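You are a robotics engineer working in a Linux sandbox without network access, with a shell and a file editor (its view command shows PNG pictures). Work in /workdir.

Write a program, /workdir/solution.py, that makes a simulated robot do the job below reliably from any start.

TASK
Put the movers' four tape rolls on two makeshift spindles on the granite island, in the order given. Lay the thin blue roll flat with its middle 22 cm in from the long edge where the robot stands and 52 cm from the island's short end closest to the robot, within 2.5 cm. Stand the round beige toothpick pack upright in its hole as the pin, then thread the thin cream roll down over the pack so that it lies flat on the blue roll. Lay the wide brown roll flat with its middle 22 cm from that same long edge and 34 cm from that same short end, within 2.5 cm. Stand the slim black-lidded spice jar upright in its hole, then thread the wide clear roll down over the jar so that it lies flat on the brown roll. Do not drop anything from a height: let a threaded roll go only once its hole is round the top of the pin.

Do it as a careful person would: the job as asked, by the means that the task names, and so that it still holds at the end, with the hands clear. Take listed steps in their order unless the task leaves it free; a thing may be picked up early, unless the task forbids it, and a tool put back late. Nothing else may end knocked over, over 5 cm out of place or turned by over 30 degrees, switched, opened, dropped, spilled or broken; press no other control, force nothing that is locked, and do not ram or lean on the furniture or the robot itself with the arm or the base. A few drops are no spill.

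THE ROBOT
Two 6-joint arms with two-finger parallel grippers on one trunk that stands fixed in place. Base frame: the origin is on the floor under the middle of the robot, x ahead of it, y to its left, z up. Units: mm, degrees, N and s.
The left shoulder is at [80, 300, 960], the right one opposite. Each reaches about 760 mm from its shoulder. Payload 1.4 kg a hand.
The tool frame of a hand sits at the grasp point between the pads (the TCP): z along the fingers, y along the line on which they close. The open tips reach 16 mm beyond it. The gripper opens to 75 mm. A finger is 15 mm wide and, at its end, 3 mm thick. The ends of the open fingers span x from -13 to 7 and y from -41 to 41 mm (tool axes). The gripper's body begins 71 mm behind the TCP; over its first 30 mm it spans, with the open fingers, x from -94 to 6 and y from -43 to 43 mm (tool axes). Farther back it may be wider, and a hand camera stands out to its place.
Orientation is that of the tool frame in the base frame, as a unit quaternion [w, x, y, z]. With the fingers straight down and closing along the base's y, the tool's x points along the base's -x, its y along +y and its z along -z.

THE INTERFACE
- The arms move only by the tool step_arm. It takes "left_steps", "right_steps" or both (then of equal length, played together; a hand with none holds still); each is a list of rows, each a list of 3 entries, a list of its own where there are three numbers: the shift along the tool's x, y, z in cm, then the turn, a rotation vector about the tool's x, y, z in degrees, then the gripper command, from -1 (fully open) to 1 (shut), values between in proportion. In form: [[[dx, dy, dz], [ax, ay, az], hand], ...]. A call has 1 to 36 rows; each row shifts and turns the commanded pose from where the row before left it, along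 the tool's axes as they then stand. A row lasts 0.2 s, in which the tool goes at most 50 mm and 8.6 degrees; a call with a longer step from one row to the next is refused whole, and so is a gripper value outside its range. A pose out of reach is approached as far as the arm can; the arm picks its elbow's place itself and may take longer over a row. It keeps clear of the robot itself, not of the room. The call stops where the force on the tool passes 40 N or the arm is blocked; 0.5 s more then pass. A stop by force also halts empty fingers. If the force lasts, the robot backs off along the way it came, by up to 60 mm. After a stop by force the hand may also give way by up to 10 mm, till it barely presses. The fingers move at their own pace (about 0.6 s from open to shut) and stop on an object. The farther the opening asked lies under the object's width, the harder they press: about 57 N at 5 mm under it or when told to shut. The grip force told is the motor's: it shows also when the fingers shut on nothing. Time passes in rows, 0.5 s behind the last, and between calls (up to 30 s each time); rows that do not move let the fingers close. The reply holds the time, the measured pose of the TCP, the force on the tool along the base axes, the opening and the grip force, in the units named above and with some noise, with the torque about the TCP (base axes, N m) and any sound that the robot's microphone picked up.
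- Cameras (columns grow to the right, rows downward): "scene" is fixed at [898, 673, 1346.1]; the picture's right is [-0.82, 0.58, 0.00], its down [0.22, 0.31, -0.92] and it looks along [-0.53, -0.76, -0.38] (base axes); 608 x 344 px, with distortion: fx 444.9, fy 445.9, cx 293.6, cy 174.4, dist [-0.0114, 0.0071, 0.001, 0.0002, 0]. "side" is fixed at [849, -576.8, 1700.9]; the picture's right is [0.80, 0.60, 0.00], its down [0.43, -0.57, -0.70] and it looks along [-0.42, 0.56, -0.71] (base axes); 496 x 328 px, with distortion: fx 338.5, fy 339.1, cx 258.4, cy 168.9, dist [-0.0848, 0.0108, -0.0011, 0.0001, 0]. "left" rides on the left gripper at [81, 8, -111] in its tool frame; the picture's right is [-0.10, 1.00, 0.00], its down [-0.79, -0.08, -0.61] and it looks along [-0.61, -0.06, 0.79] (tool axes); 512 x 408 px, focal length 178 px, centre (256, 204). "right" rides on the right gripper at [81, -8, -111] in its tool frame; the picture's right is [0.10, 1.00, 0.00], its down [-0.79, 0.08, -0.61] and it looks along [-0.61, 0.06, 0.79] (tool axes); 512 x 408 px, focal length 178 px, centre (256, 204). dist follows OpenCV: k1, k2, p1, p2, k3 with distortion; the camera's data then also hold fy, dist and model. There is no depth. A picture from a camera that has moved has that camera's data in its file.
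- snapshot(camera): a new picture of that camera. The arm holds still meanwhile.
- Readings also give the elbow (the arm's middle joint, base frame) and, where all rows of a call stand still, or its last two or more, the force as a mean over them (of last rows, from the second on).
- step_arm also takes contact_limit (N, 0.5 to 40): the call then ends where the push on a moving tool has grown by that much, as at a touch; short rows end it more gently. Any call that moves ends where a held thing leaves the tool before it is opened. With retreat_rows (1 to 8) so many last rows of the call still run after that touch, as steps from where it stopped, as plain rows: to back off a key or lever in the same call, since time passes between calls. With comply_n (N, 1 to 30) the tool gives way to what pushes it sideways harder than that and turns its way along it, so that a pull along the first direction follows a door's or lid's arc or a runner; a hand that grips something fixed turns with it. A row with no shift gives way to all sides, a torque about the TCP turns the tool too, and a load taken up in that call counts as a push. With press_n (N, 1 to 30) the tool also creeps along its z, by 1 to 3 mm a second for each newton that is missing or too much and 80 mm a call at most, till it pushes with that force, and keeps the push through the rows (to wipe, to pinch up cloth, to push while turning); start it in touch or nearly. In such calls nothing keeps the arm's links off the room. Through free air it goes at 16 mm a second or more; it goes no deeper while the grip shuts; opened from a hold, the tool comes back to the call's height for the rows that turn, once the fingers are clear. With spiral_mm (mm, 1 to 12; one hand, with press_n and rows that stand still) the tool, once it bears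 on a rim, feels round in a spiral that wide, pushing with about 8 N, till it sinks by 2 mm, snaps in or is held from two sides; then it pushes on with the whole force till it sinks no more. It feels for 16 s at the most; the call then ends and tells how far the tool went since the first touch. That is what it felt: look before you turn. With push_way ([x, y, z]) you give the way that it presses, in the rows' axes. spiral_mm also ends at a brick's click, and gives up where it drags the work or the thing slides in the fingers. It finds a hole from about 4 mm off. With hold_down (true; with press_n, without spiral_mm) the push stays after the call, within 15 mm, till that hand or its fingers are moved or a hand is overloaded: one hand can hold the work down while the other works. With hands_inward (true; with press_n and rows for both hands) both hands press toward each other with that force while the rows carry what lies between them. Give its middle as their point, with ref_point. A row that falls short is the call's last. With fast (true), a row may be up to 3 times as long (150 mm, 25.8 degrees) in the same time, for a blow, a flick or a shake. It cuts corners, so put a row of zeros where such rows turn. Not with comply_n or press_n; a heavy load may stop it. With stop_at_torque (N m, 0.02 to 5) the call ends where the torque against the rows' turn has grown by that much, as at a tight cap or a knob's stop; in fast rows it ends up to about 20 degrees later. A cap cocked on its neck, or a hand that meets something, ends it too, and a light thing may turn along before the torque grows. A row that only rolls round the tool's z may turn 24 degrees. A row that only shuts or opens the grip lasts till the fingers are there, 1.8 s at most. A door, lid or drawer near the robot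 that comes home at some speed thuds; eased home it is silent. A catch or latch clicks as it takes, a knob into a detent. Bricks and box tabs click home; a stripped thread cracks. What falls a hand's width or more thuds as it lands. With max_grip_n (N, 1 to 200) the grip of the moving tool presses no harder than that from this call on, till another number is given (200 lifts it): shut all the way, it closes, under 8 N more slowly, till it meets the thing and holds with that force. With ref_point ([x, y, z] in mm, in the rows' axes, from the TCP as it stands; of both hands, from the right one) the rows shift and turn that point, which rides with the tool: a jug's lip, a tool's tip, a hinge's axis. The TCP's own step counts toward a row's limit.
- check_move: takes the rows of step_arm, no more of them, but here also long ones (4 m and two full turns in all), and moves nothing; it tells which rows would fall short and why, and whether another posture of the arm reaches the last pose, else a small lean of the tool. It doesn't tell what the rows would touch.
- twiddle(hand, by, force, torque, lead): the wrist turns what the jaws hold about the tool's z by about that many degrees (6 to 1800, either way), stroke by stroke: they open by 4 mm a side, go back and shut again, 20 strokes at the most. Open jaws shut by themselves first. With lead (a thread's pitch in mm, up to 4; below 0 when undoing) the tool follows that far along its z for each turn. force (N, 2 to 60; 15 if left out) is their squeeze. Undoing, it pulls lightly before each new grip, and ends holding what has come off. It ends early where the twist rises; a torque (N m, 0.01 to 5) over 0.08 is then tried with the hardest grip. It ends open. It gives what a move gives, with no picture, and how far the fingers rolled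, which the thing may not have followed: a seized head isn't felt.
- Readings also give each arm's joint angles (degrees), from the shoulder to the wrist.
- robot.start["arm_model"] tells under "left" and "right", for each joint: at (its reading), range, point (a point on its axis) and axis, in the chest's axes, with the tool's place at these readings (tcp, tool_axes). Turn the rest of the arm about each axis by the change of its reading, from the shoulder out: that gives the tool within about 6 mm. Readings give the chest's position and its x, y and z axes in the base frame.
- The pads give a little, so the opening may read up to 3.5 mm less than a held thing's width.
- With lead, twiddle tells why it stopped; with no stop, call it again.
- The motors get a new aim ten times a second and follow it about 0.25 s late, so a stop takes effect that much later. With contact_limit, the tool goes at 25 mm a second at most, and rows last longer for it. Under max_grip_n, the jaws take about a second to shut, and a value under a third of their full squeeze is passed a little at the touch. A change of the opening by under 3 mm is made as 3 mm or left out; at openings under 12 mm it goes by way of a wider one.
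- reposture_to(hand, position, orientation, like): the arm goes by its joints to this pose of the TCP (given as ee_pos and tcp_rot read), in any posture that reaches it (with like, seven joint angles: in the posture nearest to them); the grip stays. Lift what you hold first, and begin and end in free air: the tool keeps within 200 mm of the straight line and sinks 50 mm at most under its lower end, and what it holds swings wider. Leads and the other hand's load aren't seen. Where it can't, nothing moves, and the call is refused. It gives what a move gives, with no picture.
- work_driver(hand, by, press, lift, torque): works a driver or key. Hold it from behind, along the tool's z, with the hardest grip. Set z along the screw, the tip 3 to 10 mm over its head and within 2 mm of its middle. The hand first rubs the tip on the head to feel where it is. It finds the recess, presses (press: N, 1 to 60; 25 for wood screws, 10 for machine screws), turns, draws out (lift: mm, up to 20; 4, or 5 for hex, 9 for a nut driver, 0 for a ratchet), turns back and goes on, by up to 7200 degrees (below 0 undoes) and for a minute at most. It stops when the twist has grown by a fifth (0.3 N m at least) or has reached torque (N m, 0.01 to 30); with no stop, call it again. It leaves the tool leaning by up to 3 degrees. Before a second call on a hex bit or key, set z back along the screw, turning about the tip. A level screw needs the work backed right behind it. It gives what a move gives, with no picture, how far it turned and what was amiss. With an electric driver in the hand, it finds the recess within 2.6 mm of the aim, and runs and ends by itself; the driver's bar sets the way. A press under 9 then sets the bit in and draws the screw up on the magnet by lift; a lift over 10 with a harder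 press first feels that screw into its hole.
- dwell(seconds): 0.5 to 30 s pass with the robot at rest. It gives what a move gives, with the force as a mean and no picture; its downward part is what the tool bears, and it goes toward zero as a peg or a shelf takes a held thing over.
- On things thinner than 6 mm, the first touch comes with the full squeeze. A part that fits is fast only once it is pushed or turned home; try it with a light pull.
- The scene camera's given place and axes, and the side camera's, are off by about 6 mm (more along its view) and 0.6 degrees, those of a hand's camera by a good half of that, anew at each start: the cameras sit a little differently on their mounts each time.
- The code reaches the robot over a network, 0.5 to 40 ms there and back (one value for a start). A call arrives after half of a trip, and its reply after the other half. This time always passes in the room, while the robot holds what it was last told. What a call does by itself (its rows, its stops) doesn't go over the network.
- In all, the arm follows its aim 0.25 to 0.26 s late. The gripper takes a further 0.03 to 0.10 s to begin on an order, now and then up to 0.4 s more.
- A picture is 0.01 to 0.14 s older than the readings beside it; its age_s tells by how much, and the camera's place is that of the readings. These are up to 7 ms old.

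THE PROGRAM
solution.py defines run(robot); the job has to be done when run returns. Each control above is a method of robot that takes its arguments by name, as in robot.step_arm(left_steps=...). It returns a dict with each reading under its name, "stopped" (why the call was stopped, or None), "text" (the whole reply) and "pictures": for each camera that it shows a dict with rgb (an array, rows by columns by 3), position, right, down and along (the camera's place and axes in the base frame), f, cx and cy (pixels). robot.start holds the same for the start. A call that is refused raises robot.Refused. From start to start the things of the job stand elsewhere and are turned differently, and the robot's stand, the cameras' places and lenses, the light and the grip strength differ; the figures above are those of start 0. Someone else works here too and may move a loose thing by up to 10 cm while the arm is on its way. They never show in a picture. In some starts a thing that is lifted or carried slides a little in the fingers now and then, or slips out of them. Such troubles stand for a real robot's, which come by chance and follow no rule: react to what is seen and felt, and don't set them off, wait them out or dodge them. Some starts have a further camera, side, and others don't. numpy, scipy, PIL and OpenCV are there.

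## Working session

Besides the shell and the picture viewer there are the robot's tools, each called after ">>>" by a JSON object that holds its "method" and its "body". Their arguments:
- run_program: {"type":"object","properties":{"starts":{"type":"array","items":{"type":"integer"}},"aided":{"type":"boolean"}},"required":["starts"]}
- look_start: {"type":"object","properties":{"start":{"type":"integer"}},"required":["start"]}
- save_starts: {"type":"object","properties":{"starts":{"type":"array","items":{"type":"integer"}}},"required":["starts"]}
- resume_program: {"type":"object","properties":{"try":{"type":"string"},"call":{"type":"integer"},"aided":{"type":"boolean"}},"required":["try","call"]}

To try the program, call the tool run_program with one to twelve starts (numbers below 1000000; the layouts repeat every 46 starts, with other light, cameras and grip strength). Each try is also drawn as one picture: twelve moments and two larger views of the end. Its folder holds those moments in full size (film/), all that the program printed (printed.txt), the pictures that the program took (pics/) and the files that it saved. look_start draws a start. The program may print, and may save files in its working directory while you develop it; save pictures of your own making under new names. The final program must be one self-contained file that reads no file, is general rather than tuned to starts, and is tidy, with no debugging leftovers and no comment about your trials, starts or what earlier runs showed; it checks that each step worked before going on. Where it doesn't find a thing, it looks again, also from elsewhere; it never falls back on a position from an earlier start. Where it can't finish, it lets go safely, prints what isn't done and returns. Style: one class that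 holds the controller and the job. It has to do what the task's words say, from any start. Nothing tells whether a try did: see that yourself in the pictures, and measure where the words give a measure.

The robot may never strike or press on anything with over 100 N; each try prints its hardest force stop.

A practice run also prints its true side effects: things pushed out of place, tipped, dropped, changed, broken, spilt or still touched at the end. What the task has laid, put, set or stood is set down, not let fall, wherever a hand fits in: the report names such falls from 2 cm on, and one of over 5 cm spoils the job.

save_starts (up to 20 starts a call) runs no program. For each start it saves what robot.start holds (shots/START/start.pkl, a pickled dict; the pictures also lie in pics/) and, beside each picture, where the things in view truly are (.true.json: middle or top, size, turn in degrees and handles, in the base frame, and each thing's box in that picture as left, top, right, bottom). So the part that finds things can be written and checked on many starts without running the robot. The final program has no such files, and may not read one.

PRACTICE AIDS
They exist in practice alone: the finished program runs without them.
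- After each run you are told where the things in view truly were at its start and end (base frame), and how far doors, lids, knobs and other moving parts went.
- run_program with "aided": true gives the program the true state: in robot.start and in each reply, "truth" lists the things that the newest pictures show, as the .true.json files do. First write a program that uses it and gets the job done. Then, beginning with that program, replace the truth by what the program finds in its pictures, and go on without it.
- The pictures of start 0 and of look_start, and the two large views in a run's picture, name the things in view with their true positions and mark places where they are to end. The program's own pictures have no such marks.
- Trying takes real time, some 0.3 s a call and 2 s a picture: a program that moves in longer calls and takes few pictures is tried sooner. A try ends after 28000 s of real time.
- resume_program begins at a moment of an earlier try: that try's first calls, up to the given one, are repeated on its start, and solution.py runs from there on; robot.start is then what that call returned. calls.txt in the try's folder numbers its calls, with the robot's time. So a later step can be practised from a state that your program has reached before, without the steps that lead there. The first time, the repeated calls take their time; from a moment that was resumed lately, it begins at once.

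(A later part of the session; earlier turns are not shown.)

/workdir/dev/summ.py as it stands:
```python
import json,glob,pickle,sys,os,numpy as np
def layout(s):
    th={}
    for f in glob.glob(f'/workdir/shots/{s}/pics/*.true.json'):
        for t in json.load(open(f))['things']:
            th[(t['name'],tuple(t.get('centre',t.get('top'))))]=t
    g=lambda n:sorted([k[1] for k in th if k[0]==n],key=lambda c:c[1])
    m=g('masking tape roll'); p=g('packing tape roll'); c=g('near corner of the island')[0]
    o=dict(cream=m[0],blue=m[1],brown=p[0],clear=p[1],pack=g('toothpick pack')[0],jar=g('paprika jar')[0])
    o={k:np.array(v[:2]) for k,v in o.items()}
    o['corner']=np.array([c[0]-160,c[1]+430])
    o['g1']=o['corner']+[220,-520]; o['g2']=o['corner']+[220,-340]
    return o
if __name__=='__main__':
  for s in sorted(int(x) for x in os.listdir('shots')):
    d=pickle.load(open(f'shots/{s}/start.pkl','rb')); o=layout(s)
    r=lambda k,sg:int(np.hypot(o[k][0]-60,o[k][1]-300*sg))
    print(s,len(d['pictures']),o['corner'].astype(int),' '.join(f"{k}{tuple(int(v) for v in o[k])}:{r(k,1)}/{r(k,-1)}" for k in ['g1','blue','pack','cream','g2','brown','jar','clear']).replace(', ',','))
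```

View /workdir/start0/pics/000_side.png

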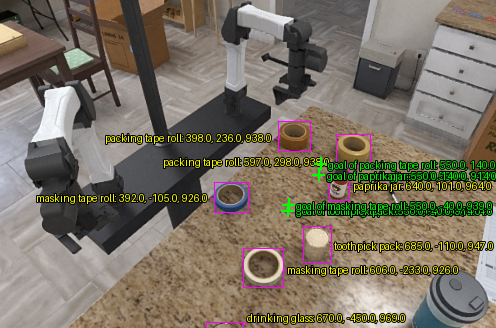

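```bash
cd /workdir; python3 dev/summ.py; cat runs/007_start8/notes.txt | head -120
```

```text
0 4 [330 480] g1(550,-40):596/554 blue(392,-105):523/385 pack(685,-110):747/653 cream(606,-233):763/550 g2(550,140):515/658 brown(398,236):344/633 jar(640,101):613/705 clear(597,298):537/803
1 4 [330 380] g1(550,-140):658/515 blue(450,-153):597/416 pack(650,-140):736/611 cream(497,-336):771/438 g2(550,40):554/596 brown(449,118):429/571 jar(652,149):610/743 clear(570,290):510/779
2 4 [330 480] g1(550,-40):596/554 blue(487,-117):596/464 pack(698,-110):758/665 cream(561,-250):743/503 g2(550,140):515/658 brown(415,234):361/641 jar(695,130):657/766 clear(588,301):528/799
3 4 [330 280] g1(550,-240):729/493 blue(409,-261):660/351 pack(650,-244):802/592 cream(448,-385):787/397 g2(550,-60):608/545 brown(516,31):529/563 jar(685,56):670/719 clear(570,186):522/704
4 4 [380 530] g1(600,10):612/622 blue(567,-89):639/549 pack(700,-117):763/665 cream(620,-227):768/564 g2(600,190):551/729 brown(482,207):432/659 jar(714,109):681/771 clear(626,341):567/855
5 4 [330 480] g1(550,-40):596/554 blue(394,-169):575/358 pack(650,-139):735/611 cream(570,-249):749/512 g2(550,140):515/658 brown(457,105):442/567 jar(687,125):650/757 clear(604,306):544/814
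6 4 [380 430] g1(600,-90):666/579 blue(455,-253):679/397 pack(700,-217):822/645 cream(620,-327):840/560 g2(600,90):579/666 brown(473,95):461/571 jar(726,96):696/774 clear(632,286):572/818
7 4 [380 430] g1(600,-90):666/579 blue(502,-157):635/464 pack(700,-116):763/665 cream(614,-304):819/554 g2(600,90):579/666 brown(598,192):548/729 jar(829,267):769/955 clear(620,314):560/831
8 4 [330 480] g1(550,-40):596/554 blue(430,-129):566/407 pack(650,-81):702/629 cream(591,-245):760/533 g2(550,140):515/658 brown(456,210):406/645 jar(703,364):646/924 clear(570,349):512/825
9 4 [330 480] g1(550,-40):596/554 blue(482,-131):603/454 pack(650,-149):741/609 cream(570,-259):756/511 g2(550,140):515/658 brown(477,138):447/604 jar(659,136):621/740 clear(561,335):502/808
10 4 [380 480] g1(600,-40):638/599 blue(492,-97):586/477 pack(700,-152):783/656 cream(620,-262):793/561 g2(600,140):563/696 brown(481,273):421/711 jar(695,136):655/770 clear(632,314):572/839
11 4 [330 480] g1(550,-40):596/554 blue(410,-102):533/402 pack(696,-110):756/663 cream(616,-220):761/561 g2(550,140):515/658 brown(392,190):349/591 jar(673,178):625/777 clear(587,304):527/801
12 4 [380 330] g1(600,-190):729/551 blue(425,-220):635/373 pack(700,-195):809/648 cream(588,-403):879/537 g2(600,-10):622/612 brown(469,183):425/632 jar(731,68):709/765 clear(620,235):563/774
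13 4 [330 430] g1(550,-90):626/533 blue(373,-118):522/362 pack(650,-131):730/613 cream(584,-235):748/528 g2(550,90):533/626 brown(373,188):332/579 jar(653,168):607/755 clear(570,299):510/786
14 4 [380 330] g1(600,-190):729/551 blue(467,-214):655/415 pack(700,-202):813/647 cream(624,-354):863/566 g2(600,-10):622/612 brown(453,89):446/552 jar(781,175):731/863 clear(620,228):564/769
15 4 [380 230] g1(600,-290):799/540 blue(424,-304):705/364 pack(700,-299):876/640 cream(582,-420):889/535 g2(600,-110):678/572 brown(447,59):455/527 jar(808,113):771/854 clear(620,131):584/706
16 4 [330 280] g1(550,-240):729/493 blue(493,-284):727/433 pack(650,-281):828/590 cream(593,-446):916/552 g2(550,-60):608/545 brown(503,-8):539/530 jar(758,85):730/797 clear(570,149):531/679
17 4 [380 430] g1(600,-90):666/579 blue(461,-135):591/433 pack(736,-160):817/690 cream(601,-283):795/541 g2(600,90):579/666 brown(535,116):509/631 jar(811,259):752/936 clear(659,269):599/826
18 4 [380 380] g1(600,-140):696/563 blue(519,-146):639/484 pack(735,-210):846/680 cream(655,-320):859/595 g2(600,40):599/638 brown(484,174):442/635 jar(714,41):703/737 clear(643,248):585/800
19 4 [330 380] g1(550,-140):658/515 blue(371,-126):527/356 pack(650,-162):749/605 cream(595,-353):844/537 g2(550,40):554/596 brown(418,161):384/583 jar(677,256):618/830 clear(570,268):511/763
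20 4 [380 530] g1(600,10):612/622 blue(441,-70):531/445 pack(700,-89):748/673 cream(577,-173):700/532 g2(600,190):551/729 brown(455,178):413/620 jar(742,152):697/818 clear(517,334):458/781
21 4 [330 580] g1(550,60):545/608 blue(450,-141):588/421 pack(650,-71):696/632 cream(570,-181):701/523 g2(550,240):493/729 brown(436,190):391/617 jar(670,328):610/875 clear(589,457):551/923
22 4 [380 480] g1(600,-40):638/599 blue(523,-32):569/534 pack(700,-78):743/677 cream(635,-213):770/581 g2(600,140):563/696 brown(451,217):399/648 jar(684,258):625/837 clear(620,352):562/859
23 4 [330 180] g1(550,-340):806/491 blue(456,-428):828/416 pack(679,-410):941/628 cream(591,-536):990/581 g2(550,-160):672/509 brown(400,10):446/460 jar(762,23):754/772 clear(607,59):597/654
24 4 [380 380] g1(600,-140):696/563 blue(514,-197):673/465 pack(730,-210):842/676 cream(650,-320):855/590 g2(600,40):599/638 brown(430,95):422/541 jar(745,44):731/766 clear(651,247):593/805
25 4 [330 480] g1(550,-40):596/554 blue(447,-126):575/424 pack(691,-110):752/658 cream(611,-220):757/556 g2(550,140):515/658 brown(374,257):316/639 jar(660,201):608/781 clear(610,332):550/837
26 4 [330 480] g1(550,-40):596/554 blue(471,-140):602/441 pack(706,-110):765/673 cream(626,-220):768/571 g2(550,140):515/658 brown(471,141):440/602 jar(668,206):615/791 clear(545,291):485/764
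27 4 [380 480] g1(600,-40):638/599 blue(487,-96):582/473 pack(700,-60):734/683 cream(608,-256):780/549 g2(600,140):563/696 brown(474,244):417/683 jar(730,257):671/871 clear(620,370):564/873
28 4 [330 430] g1(550,-90):626/533 blue(508,-171):650/466 pack(650,-193):768/599 cream(535,-309):772/475 g2(550,90):533/626 brown(437,174):397/605 jar(654,109):623/721 clear(597,238):540/760
29 4 [330 480] g1(550,-40):596/554 blue(387,-132):541/367 pack(650,-160):748/606 cream(542,-241):724/485 g2(550,140):515/658 brown(412,160):378/579 jar(671,181):622/777 clear(536,324):476/784
30 4 [330 380] g1(550,-140):658/515 blue(490,-246):694/433 pack(709,-210):825/655 cream(629,-320):841/569 g2(550,40):554/596 brown(457,48):470/527 jar(752,226):695/869 clear(566,191):517/705
31 4 [330 380] g1(550,-140):658/515 blue(445,-153):594/412 pack(650,-149):741/609 cream(589,-333):824/530 g2(550,40):554/596 brown(425,154):393/582 jar(551,164):509/675 clear(570,281):510/773
32 4 [330 480] g1(550,-40):596/554 blue(471,-52):541/480 pack(689,-110):750/657 cream(543,-226):714/488 g2(550,140):515/658 brown(459,297):399/718 jar(658,151):616/749 clear(605,334):546/836
33 4 [380 480] g1(600,-40):638/599 blue(505,-97):596/489 pack(737,-110):791/703 cream(657,-220):791/602 g2(600,140):563/696 brown(540,168):497/670 jar(732,76):708/770 clear(621,352):563/860
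blue namespace(cost=np.float64(13.962910141635724), hand='right', side=1, tilt=32, pick=np.float64(24.842861404513503), put=np.float64(27.978334463197395), ends=[[3.7, 24.8, 133.7, 15.4], [3.8, 28.0, 18.4, 15.4]], jaw=46)
  settle blue far 1 [-1.2  0.1 -0. ] cmd [ 5.1  1.1 -0.6] F [-6.2, -3.3, -2.5] w 46.0
  settle blue near 2 [0.2 0.3 0.1] cmd [ 1.1 -0.6 -5.5] F [-0.6, 0.9, 2.0] w 46.0
  grip 15.4 56.0
  in hand [  9.8 -45.2  19.3] expected [ 10.1 -44.6  19.1] tilt 2 w 15.4
  settle blue over 1 [ 0.5 -1.1  0.7] cmd [ 1.2  3.1 -1.4] F [-7.9, -5.8, -3.4] w 15.3
  over [ 0.  1. 19.] 1
  settle blue aligned 0 [ 0.5 -0.9 -1.3] cmd [0. 0. 0.] F [8.7, 5.2, 3.0] w 15.2
  down [-1.  1.  2.] 2
  grip 29.1 0.0
  open [-1.  1.  0.] 0
  done [-1.  1.  0.] 0
pack namespace(cost=np.float64(10.005014516651098), hand='right', side=0, tilt=50, pick=np.float64(20.389844350574496), put=np.float64(27.978334463197395), ends=[[0.0, 20.4, 19.7, 38.9], [0.0, 28.0, 71.9, 45.7]], jaw=75)
  settle pack far 3 [0.6 0.4 4.8] cmd [ 1.1 -1.7  1.7] F [-2.9, -0.7, -2.9] w 75.0
  settle pack near 3 [-1.6 -1.  -2.1] cmd [ 1.6 -0.4 -4.1] F [-6.9, -2.0, -1.4] w 75.0
  grip 59.0 27.6
  in hand [42.9 -1.8 34. ] expected [42.7 -2.6 33.1] tilt 2 w 59.0
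  settle pack over 3 [1.3 0.3 2.2] cmd [0.4 1.  6.2] F [4.5, 2.2, 0.8] w 59.0
  over [-2. -1. 36.] 2
  settle pack aligned 0 [-1.4 -1.1  0.6] cmd [0. 0. 0.] F [4.8, 2.6, 3.5] w 59.0
  down [0. 1. 0.] 0
  grip 73.0 0.1
  open [0. 1. 0.] 0
  done [0. 1. 0.] 0
cream namespace(cost=np.float64(11.784326945478348), hand='right', side=1, tilt=38, pick=np.float64(5.945528758035228), put=np.float64(37.9783344631974), ends=[[3.7, 5.9, 56.1, 15.4], [0.5, 38.0, 21.8, 39.4]], jaw=46)
  settle cream far 1 [ 1.2 -0.8  0.6] cmd [ 3.7 -0.7 -3.2] F [-5.2, -0.6, -2.3] w 44.9
  settle cream near 1 [ 0.7 -0.9 -0. ] cmd [-0.3 -2.  -3.8] F [4.3, 1.1, 2.1] w 44.9
  grip 14.0 55.7
  in hand [ 11.7 -42.5  19. ] expected [ 12.4 -42.1  18.4] tilt 2 w 14.0
  settle cream over 1 [-0.2 -0.6  0.8] cmd [ 2.9  1.8 -1.2] F [-6.7, -4.9, -4.7] w 14.0
  over [-2.  3. 53.] 1
  settle cream aligned 2 [ 0.4 -0.8 -1.3] cmd [2.5 0.6 0.8] F [7.4, 4.2, 1.3] w 14.0
  down [-3.  2. 18.] 2
  grip 21.0 0.0
  open [-1.  1.  0.] 0
  done [-1.  1.  0.] 0
brown namespace(cost=np.float64(5.7), hand='left', side=1, tilt=26, pick=np.float64(-12.762985340506043), put=np.float64(-8.05174045054763), ends=[[0.0, -12.8, 96.2, 36.2], [0.5, -8.1, 22.6, 36.2]], jaw=46)
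  settle brown far 1 [-1.   0.3 -0.4] cmd [ 4.6 -0.9 -0.8] F [-4.4, 1.4, -2.0] w 46.0
  settle brown near 0 [-0.2  0.1 -0.4] cmd [0. 0. 0.] F [3.2, 0.8, 2.1] w 46.0
  grip 19.4 56.0
  in hand [ 16.7 -44.3  44. ] expected [ 16.7 -43.2  43.5] tilt 2 w 19.4
  settle brown over 2 [0.1 0.2 0. ] cmd [ 3.2 -4.1  3.4] F [-8.6, 3.0, -3.4] w 19.4
  over [-1.  0. 20.] 1
  settle brown aligned 0 [ 1.4 -0.8 -1.1] cmd [0. 0. 0.] F [7.5, -1.7, 4.6] w 19.4
  down [-2.  0.  1.] 1
  grip 33.4 0.1
  open [-2.  0.  0.] 0
  done [-2.  0.  0.] 0
jar namespace(cost=np.float64(15.713929646759686), hand='left', side=0, tilt=56, pick=np.float64(5.710593137499643), put=np.float64(-18.05174045054763), ends=[[4.5, 5.7, 13.6, 17.1], [0.0, -18.1, 93.9, 71.1]], jaw=75)
  settle jar far 1 [-0.9  0.6  1.3] cmd [ 3.4  0.4 -1.4] F [-6.7, -0.8, -2.4] w 75.0
  settle jar near 1 [ 0.3  0.4 -0.8] cmd [ 1.   0.3 -3.7] F [-8.9, -1.5, -1.3] w 75.0
  grip 39.6 54.9
  in hand [74.8 -3.3 51.8] expected [75.3 -3.4 48.4] tilt 3 w 39.6
  settle jar over 3 [ 0.4 -0.1 -1.1] cmd [ 4.8 -2.5  6.9] F [0.8, 0.5, 0.0] w 39.5
  over [-5.  1. 64.] 3
  settle jar aligned 0 [-1.3  0.3 -0.6] cmd [0. 0. 0.] F [3.7, -1.7, 2.6] w 39.6
  down [ 0. -1.  0.] 1
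  grip 53.6 0.0
  open [-1. -1.  0.] 0
  done [-1. -1.  0.] 0
clear namespace(cost=np.float64(8.117005406405406), hand='left', side=-1, tilt=38, pick=np.float64(5.521436414647935), put=np.float64(-28.05174045054763), ends=[[0.0, 5.5, 62.4, 36.4], [0.5, -28.1, 19.4, 77.9]], jaw=46)
  settle clear far 1 [-1.3  0.2 -0.2] cmd [ 3.3  1.1 -0.7] F [-7.0, -0.5, -2.0] w 45.6
  settle clear near 0 [0.4 0.6 0.9] cmd [0. 0. 0.] F [3.5, 0.3, 1.8] w 45.6
  grip 20.2 55.9
  in hand [27.1 41.9 33.1] expected [27.4 42.  33.4] tilt 2 w 20.2
  settle clear over 3 [ 0.4 -0.5  0.8] cmd [ 2.8 -3.5 10.5] F [-4.3, 2.9, -4.8] w 20.2
  over [-4. -2. 62.] 2
  settle clear aligned 0 [-0.6 -0.7 -0.2] cmd [0. 0. 0.] F [6.7, -1.7, 4.2] w 20.2
  down [-2. -3.  0.] 0
  grip 27.2 0.0
  open [-2. -3.  0.] 0
  done [-2. -3.  0.] 0
```

View /workdir/runs/007_start8/film.png

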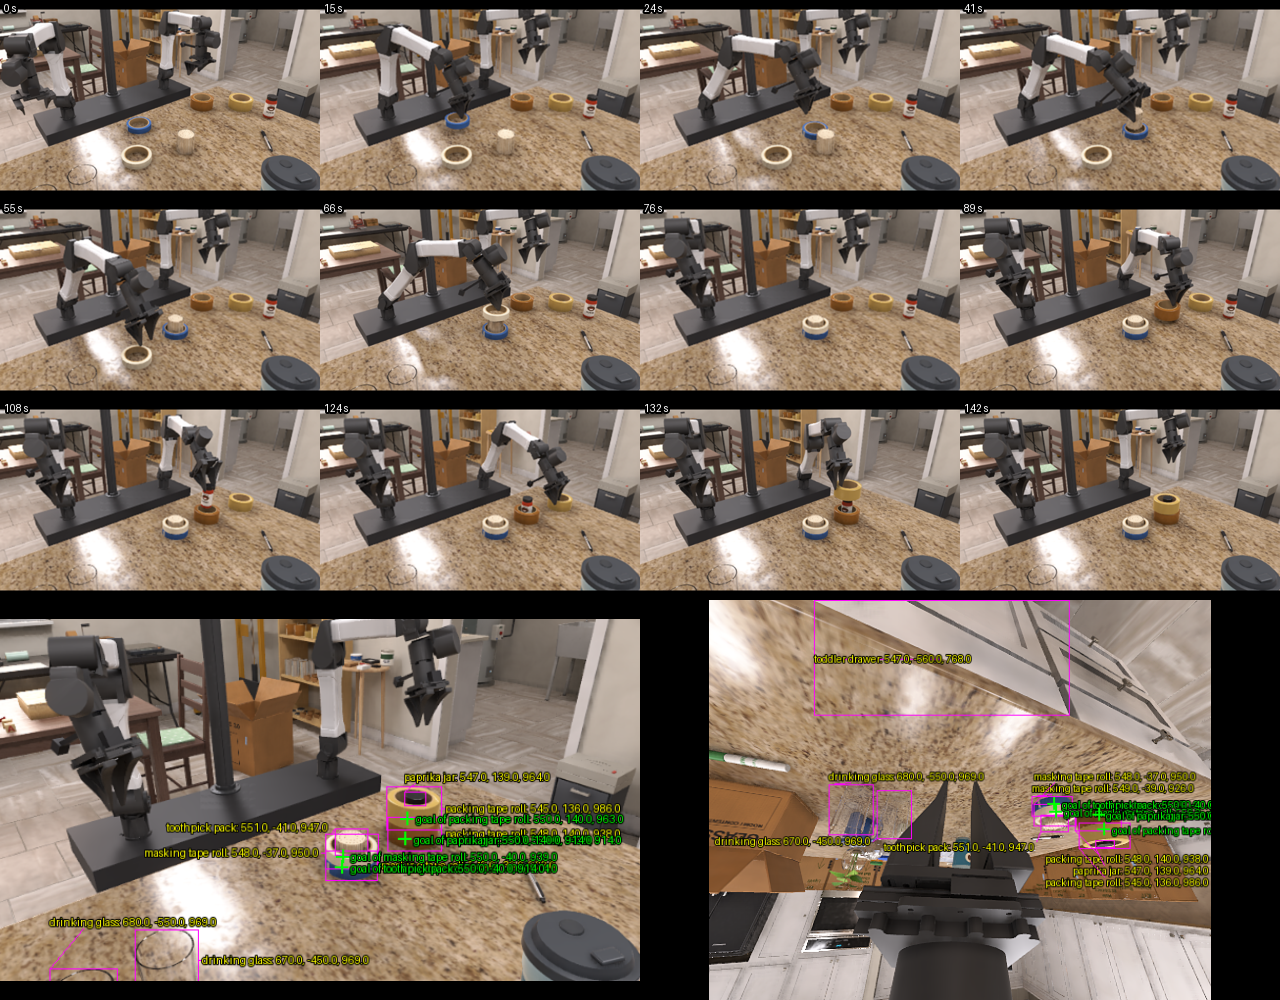

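```bash
cd /workdir/src && cat head.py init.py see.py know.py > ../dev/core.py; cd ../dev; export OMP_NUM_THREADS=1; time python3 e6.py 007_start16,007_start27,007_start8,007_start33 "jar at,jar lifted,jar aligned,jar down"; grep -h "jar " ../ds/007_start16.txt ../ds/007_start27.txt ../ds/007_start33.txt | cut -c1-260
```

```text
le jar far        abs[-1.6  0.3] corner[ 0.6 -4.6] jar[1.2 0.1 0.1] tilt 0/0 | jar:0.46/0.51/1 blue- pack- cream- brown- clear-
le jar near       abs[-1.6 -1.2] corner[ 0.9 -2.9] jar[2.  2.  0.2] tilt 0/0 | jar:0.46/0.43/5 clear- blue- pack- cream- brown-
le jar at         abs[-1.6 -1.2] corner[ 0.9 -2.9] jar[2.1 2.  0.2] tilt 0/0 | jar:0.35/0.43/1 blue- pack- cream- brown- clear-
le jar shut       abs[-2.1 -2.8] corner[ 1.4 -1.3] jar[ 0.8 -1.6  0.3] tilt 0/0 | jar:0.25/0.38/-1! blue- pack- cream- brown- clear- blue- pack- cream- brown- clear-
le jar lifted     abs[-1.1 -2.8] corner[ 0.4 -1.3] jar[-2.  -3.5  1.8] tilt 3/3 | jar:0.28/0.38/-1! blue- pack- cream- brown- clear- blue- pack- cream- brown- clear-
le jar over       abs[-1.7 -1.6] corner[ 1.  -2.3] jar[2.6 0.1 0.7] tilt 4/4 | cream:0.52/0.65/0 jar:0.27/0.32/-1! blue:0.53/0.46/2 brown:0.44/0.55/6 pack:0.23/0.51/-1! clear-
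le jar aligned    abs[-1.4 -1. ] corner[ 0.8 -2.9] jar[3.9 0.9 1. ] tilt 4/3 | cream:0.54/0.64/3 jar:0.29/0.26/-1! blue:0.57/0.51/0 brown- pack:0.31/0.61/2 clear-
sc jar aligned    abs[-1.4 -1.1] corner[ 0.7 -3. ] jar[-0.7  1.9  3.1] tilt 4/3 | clear:0.88/0.66/23 brown:0.77/0.55/1 cream:0.70/0.66/0 blue:0.50/0.80/0 jar:0.42/0.48/3 pack:0.34/0.66/1
le jar down       abs[-1.1 -1. ] corner[ 0.6 -3. ] jar[-1.5  2.   1.5] tilt 4/2 | brown:0.77/0.42/3 cream:0.25/0.41/-1! blue:0.53/0.42/0 jar:0.10/0.05/-1! pack- clear-
le jar open       abs[-1.2 -1.1] corner[ 0.7 -2.9] jar[-1.7 -0.1 -0. ] tilt 0/0 | brown:0.75/0.51/0 cream:0.24/0.41/-1! blue:0.52/0.42/0 jar:0.03/0.62/-1! pack- clear- jar?:0.15/0.27/-1!
le jar done       abs[-1.2 -1. ] corner[ 0.8 -3.3] jar[-2.2  2.3 -0.1] tilt 0/0 | cream:0.47/0.69/3 brown:0.58/0.57/1 blue:0.60/0.53/0 jar:0.37/0.54/1 pack:0.12/0.50/-1! clear-
le jar far        abs[ 2.2 -4.4] corner[-0.5  1.9] jar[2.  1.6 0.4] tilt 0/0 | jar:0.06/0.09/-1! brown:0.27/0.10/-1! clear- blue- pack- cream- jar:0.06/0.12/-1! brown:0.39/0.21/-1! clear- blue- pack- cream- jar?:0.20/0.18/-1!
le jar near       abs[ 2.2 -4.4] corner[-0.5  1.9] jar[2.  1.6 0.4] tilt 0/0 | jar:0.04/0.11/-1! brown- clear- blue- pack- cream- jar:0.03/0.13/-1! brown- clear- blue- pack- cream-
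le jar at         abs[ 2.2 -4.4] corner[-0.5  1.9] jar[2.  1.6 0.4] tilt 0/0 | jar:0.45/0.52/5 blue- pack- cream- brown- clear-
le jar shut       abs[ 2.  -5.2] corner[-0.3  2.7] jar[2.3 0.5 1.2] tilt 1/0 | jar:0.27/0.48/1 clear- blue- pack- cream- brown- clear- blue- pack- cream- brown-
le jar lifted     abs[ 2.  -5.2] corner[-0.3  2.7] jar[-0.9  0.8  2.1] tilt 3/4 | jar:0.37/0.53/0 clear- brown- blue- pack- cream- clear- brown- blue- pack- cream-
le jar over       abs[ 2.1 -5.1] corner[-0.3  2.5] jar[ 0.7 -1.3  0.3] tilt 1/5 | brown:0.65/0.42/1 cream:0.79/0.66/2 jar:0.31/0.55/0 blue:0.71/0.57/1 pack:0.49/0.65/1 clear-
le jar aligned    abs[ 2.  -4.9] corner[-0.3  2.4] jar[ 0.1 -1.5  1.4] tilt 1/5 | brown:0.67/0.53/1 cream:0.77/0.66/1 jar:0.31/0.57/0 blue:0.71/0.60/1 pack:0.51/0.62/1 clear-
sc jar aligned    abs[ 1.9 -4.6] corner[-0.   1.9] jar[-1.3 -0.8  1.5] tilt 3/5 | clear:0.84/0.69/0 brown:0.75/0.59/0 cream:0.73/0.76/0 blue:0.63/0.59/0 jar:0.41/0.44/4 pack:0.51/0.64/2
le jar down       abs[ 1.8 -4.2] corner[-0.   1.5] jar[ 2.8 -1.3  0.9] tilt 1/1 | brown:0.57/0.46/1 cream:0.58/0.64/3 blue:0.74/0.56/0 jar:0.17/0.58/-1! pack:0.30/0.58/3 clear-
le jar open       abs[ 2.1 -4.7] corner[-0.4  2. ] jar[ 1.2 -2.   0.1] tilt 0/0 | brown:0.55/0.49/0 cream:0.57/0.72/1 blue:0.72/0.57/0 jar:0.20/0.38/-1! pack:0.33/0.65/2 clear- jar?:0.22/0.35/-1!
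le jar done       abs[ 2.  -4.7] corner[0.1 1.9] jar[-1.2 -0.4  0. ] tilt 0/0 | brown:0.67/0.56/1 cream:0.74/0.67/1 blue:0.71/0.53/0 jar:0.55/0.50/1 clear:0.54/0.67/0 pack:0.24/0.63/-1!
le jar far        abs[ 4.9 -1.9] corner[ 0.4 -2. ] jar[1.1 0.2 0.3] tilt 0/0 | jar:0.62/0.53/3 pack- brown- cream- blue- clear-
le jar near       abs[ 4.9 -1.8] corner[ 0.6 -2. ] jar[1.7 0.1 0.2] tilt 0/0 | brown:0.39/0.40/4 jar:0.43/0.48/2 cream:0.22/0.43/-1! blue- pack- clear-
le jar at         abs[ 4.9 -1.8] corner[ 0.6 -2. ] jar[1.7 0.1 0.2] tilt 0/0 | jar:0.18/0.30/-1! brown- blue- pack- cream- clear- jar:0.25/0.15/-1! brown- blue- pack- cream- clear- jar?:0.27/0.26/-1!
le jar shut       abs[ 4.9 -1.9] corner[ 0.6 -1.9] jar[1.6 1.  0.3] tilt 0/2 | jar:0.26/0.12/-1! brown- blue- pack- cream- clear- brown- blue- pack- cream- clear-
le jar lifted     abs[ 4.9 -1.9] corner[ 0.6 -1.9] jar[-2.  -1.1  1.5] tilt 3/5 | jar:0.21/0.20/-1! brown:0.22/0.11/-1! cream- blue- pack- clear- brown:0.16/0.08/-1! cream- blue- pack- clear-
le jar over       abs[ 4.4 -1.9] corner[ 1.1 -1.8] jar[ 0.5 -0.3 -1. ] tilt 4/4 | jar:0.34/0.13/-1! cream:0.45/0.61/0 brown:0.41/0.43/3 blue:0.55/0.67/2 pack:0.33/0.48/1 clear-
le jar aligned    abs[ 4.3 -1.6] corner[ 1.2 -2.1] jar[ 1.3  0.1 -2.1] tilt 3/3 | jar:0.34/0.19/-1! cream:0.48/0.65/1 brown:0.41/0.69/0 blue:0.51/0.63/5 pack:0.38/0.59/2 clear-
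sc jar aligned    abs[ 4.4 -1.7] corner[ 1. -2.] jar[-1.4 -2.5  1.1] tilt 5/3 | clear:0.88/0.69/0 brown:0.75/0.69/0 jar:0.56/0.49/3 cream:0.44/0.57/0 blue:0.40/0.56/0 pack-
le jar down       abs[ 4.5 -1.6] corner[ 0.9 -2. ] jar[ 1.7 -4.2  2.2] tilt 5/2 | brown:0.21/0.29/-1! cream-0.03/0.55/-1! blue:0.67/0.59/4 jar:0.02/0.12/-1! pack:0.17/0.52/-1! clear-
le jar open       abs[ 4.8 -2. ] corner[ 0.5 -1.6] jar[ 3.  -5.1 -0. ] tilt 0/0 | brown:0.20/0.28/-1! cream:0.03/0.33/-1! blue:0.65/0.59/2 jar-0.07/0.15/-1! pack:0.18/0.51/-1! clear- jar?:0.22/0.08/-1!
le jar done       abs[ 5.  -2.6] corner[ 0.8 -1.3] jar[ 0.2 -0.7 -0.1] tilt 0/0 | brown:0.60/0.48/2 cream:0.69/0.76/1 blue:0.71/0.59/1 jar:0.34/0.57/2 clear- pack:0.25/0.47/-1!
real	0m39.047s
user	1m14.832s
sys	0m0.730s
```

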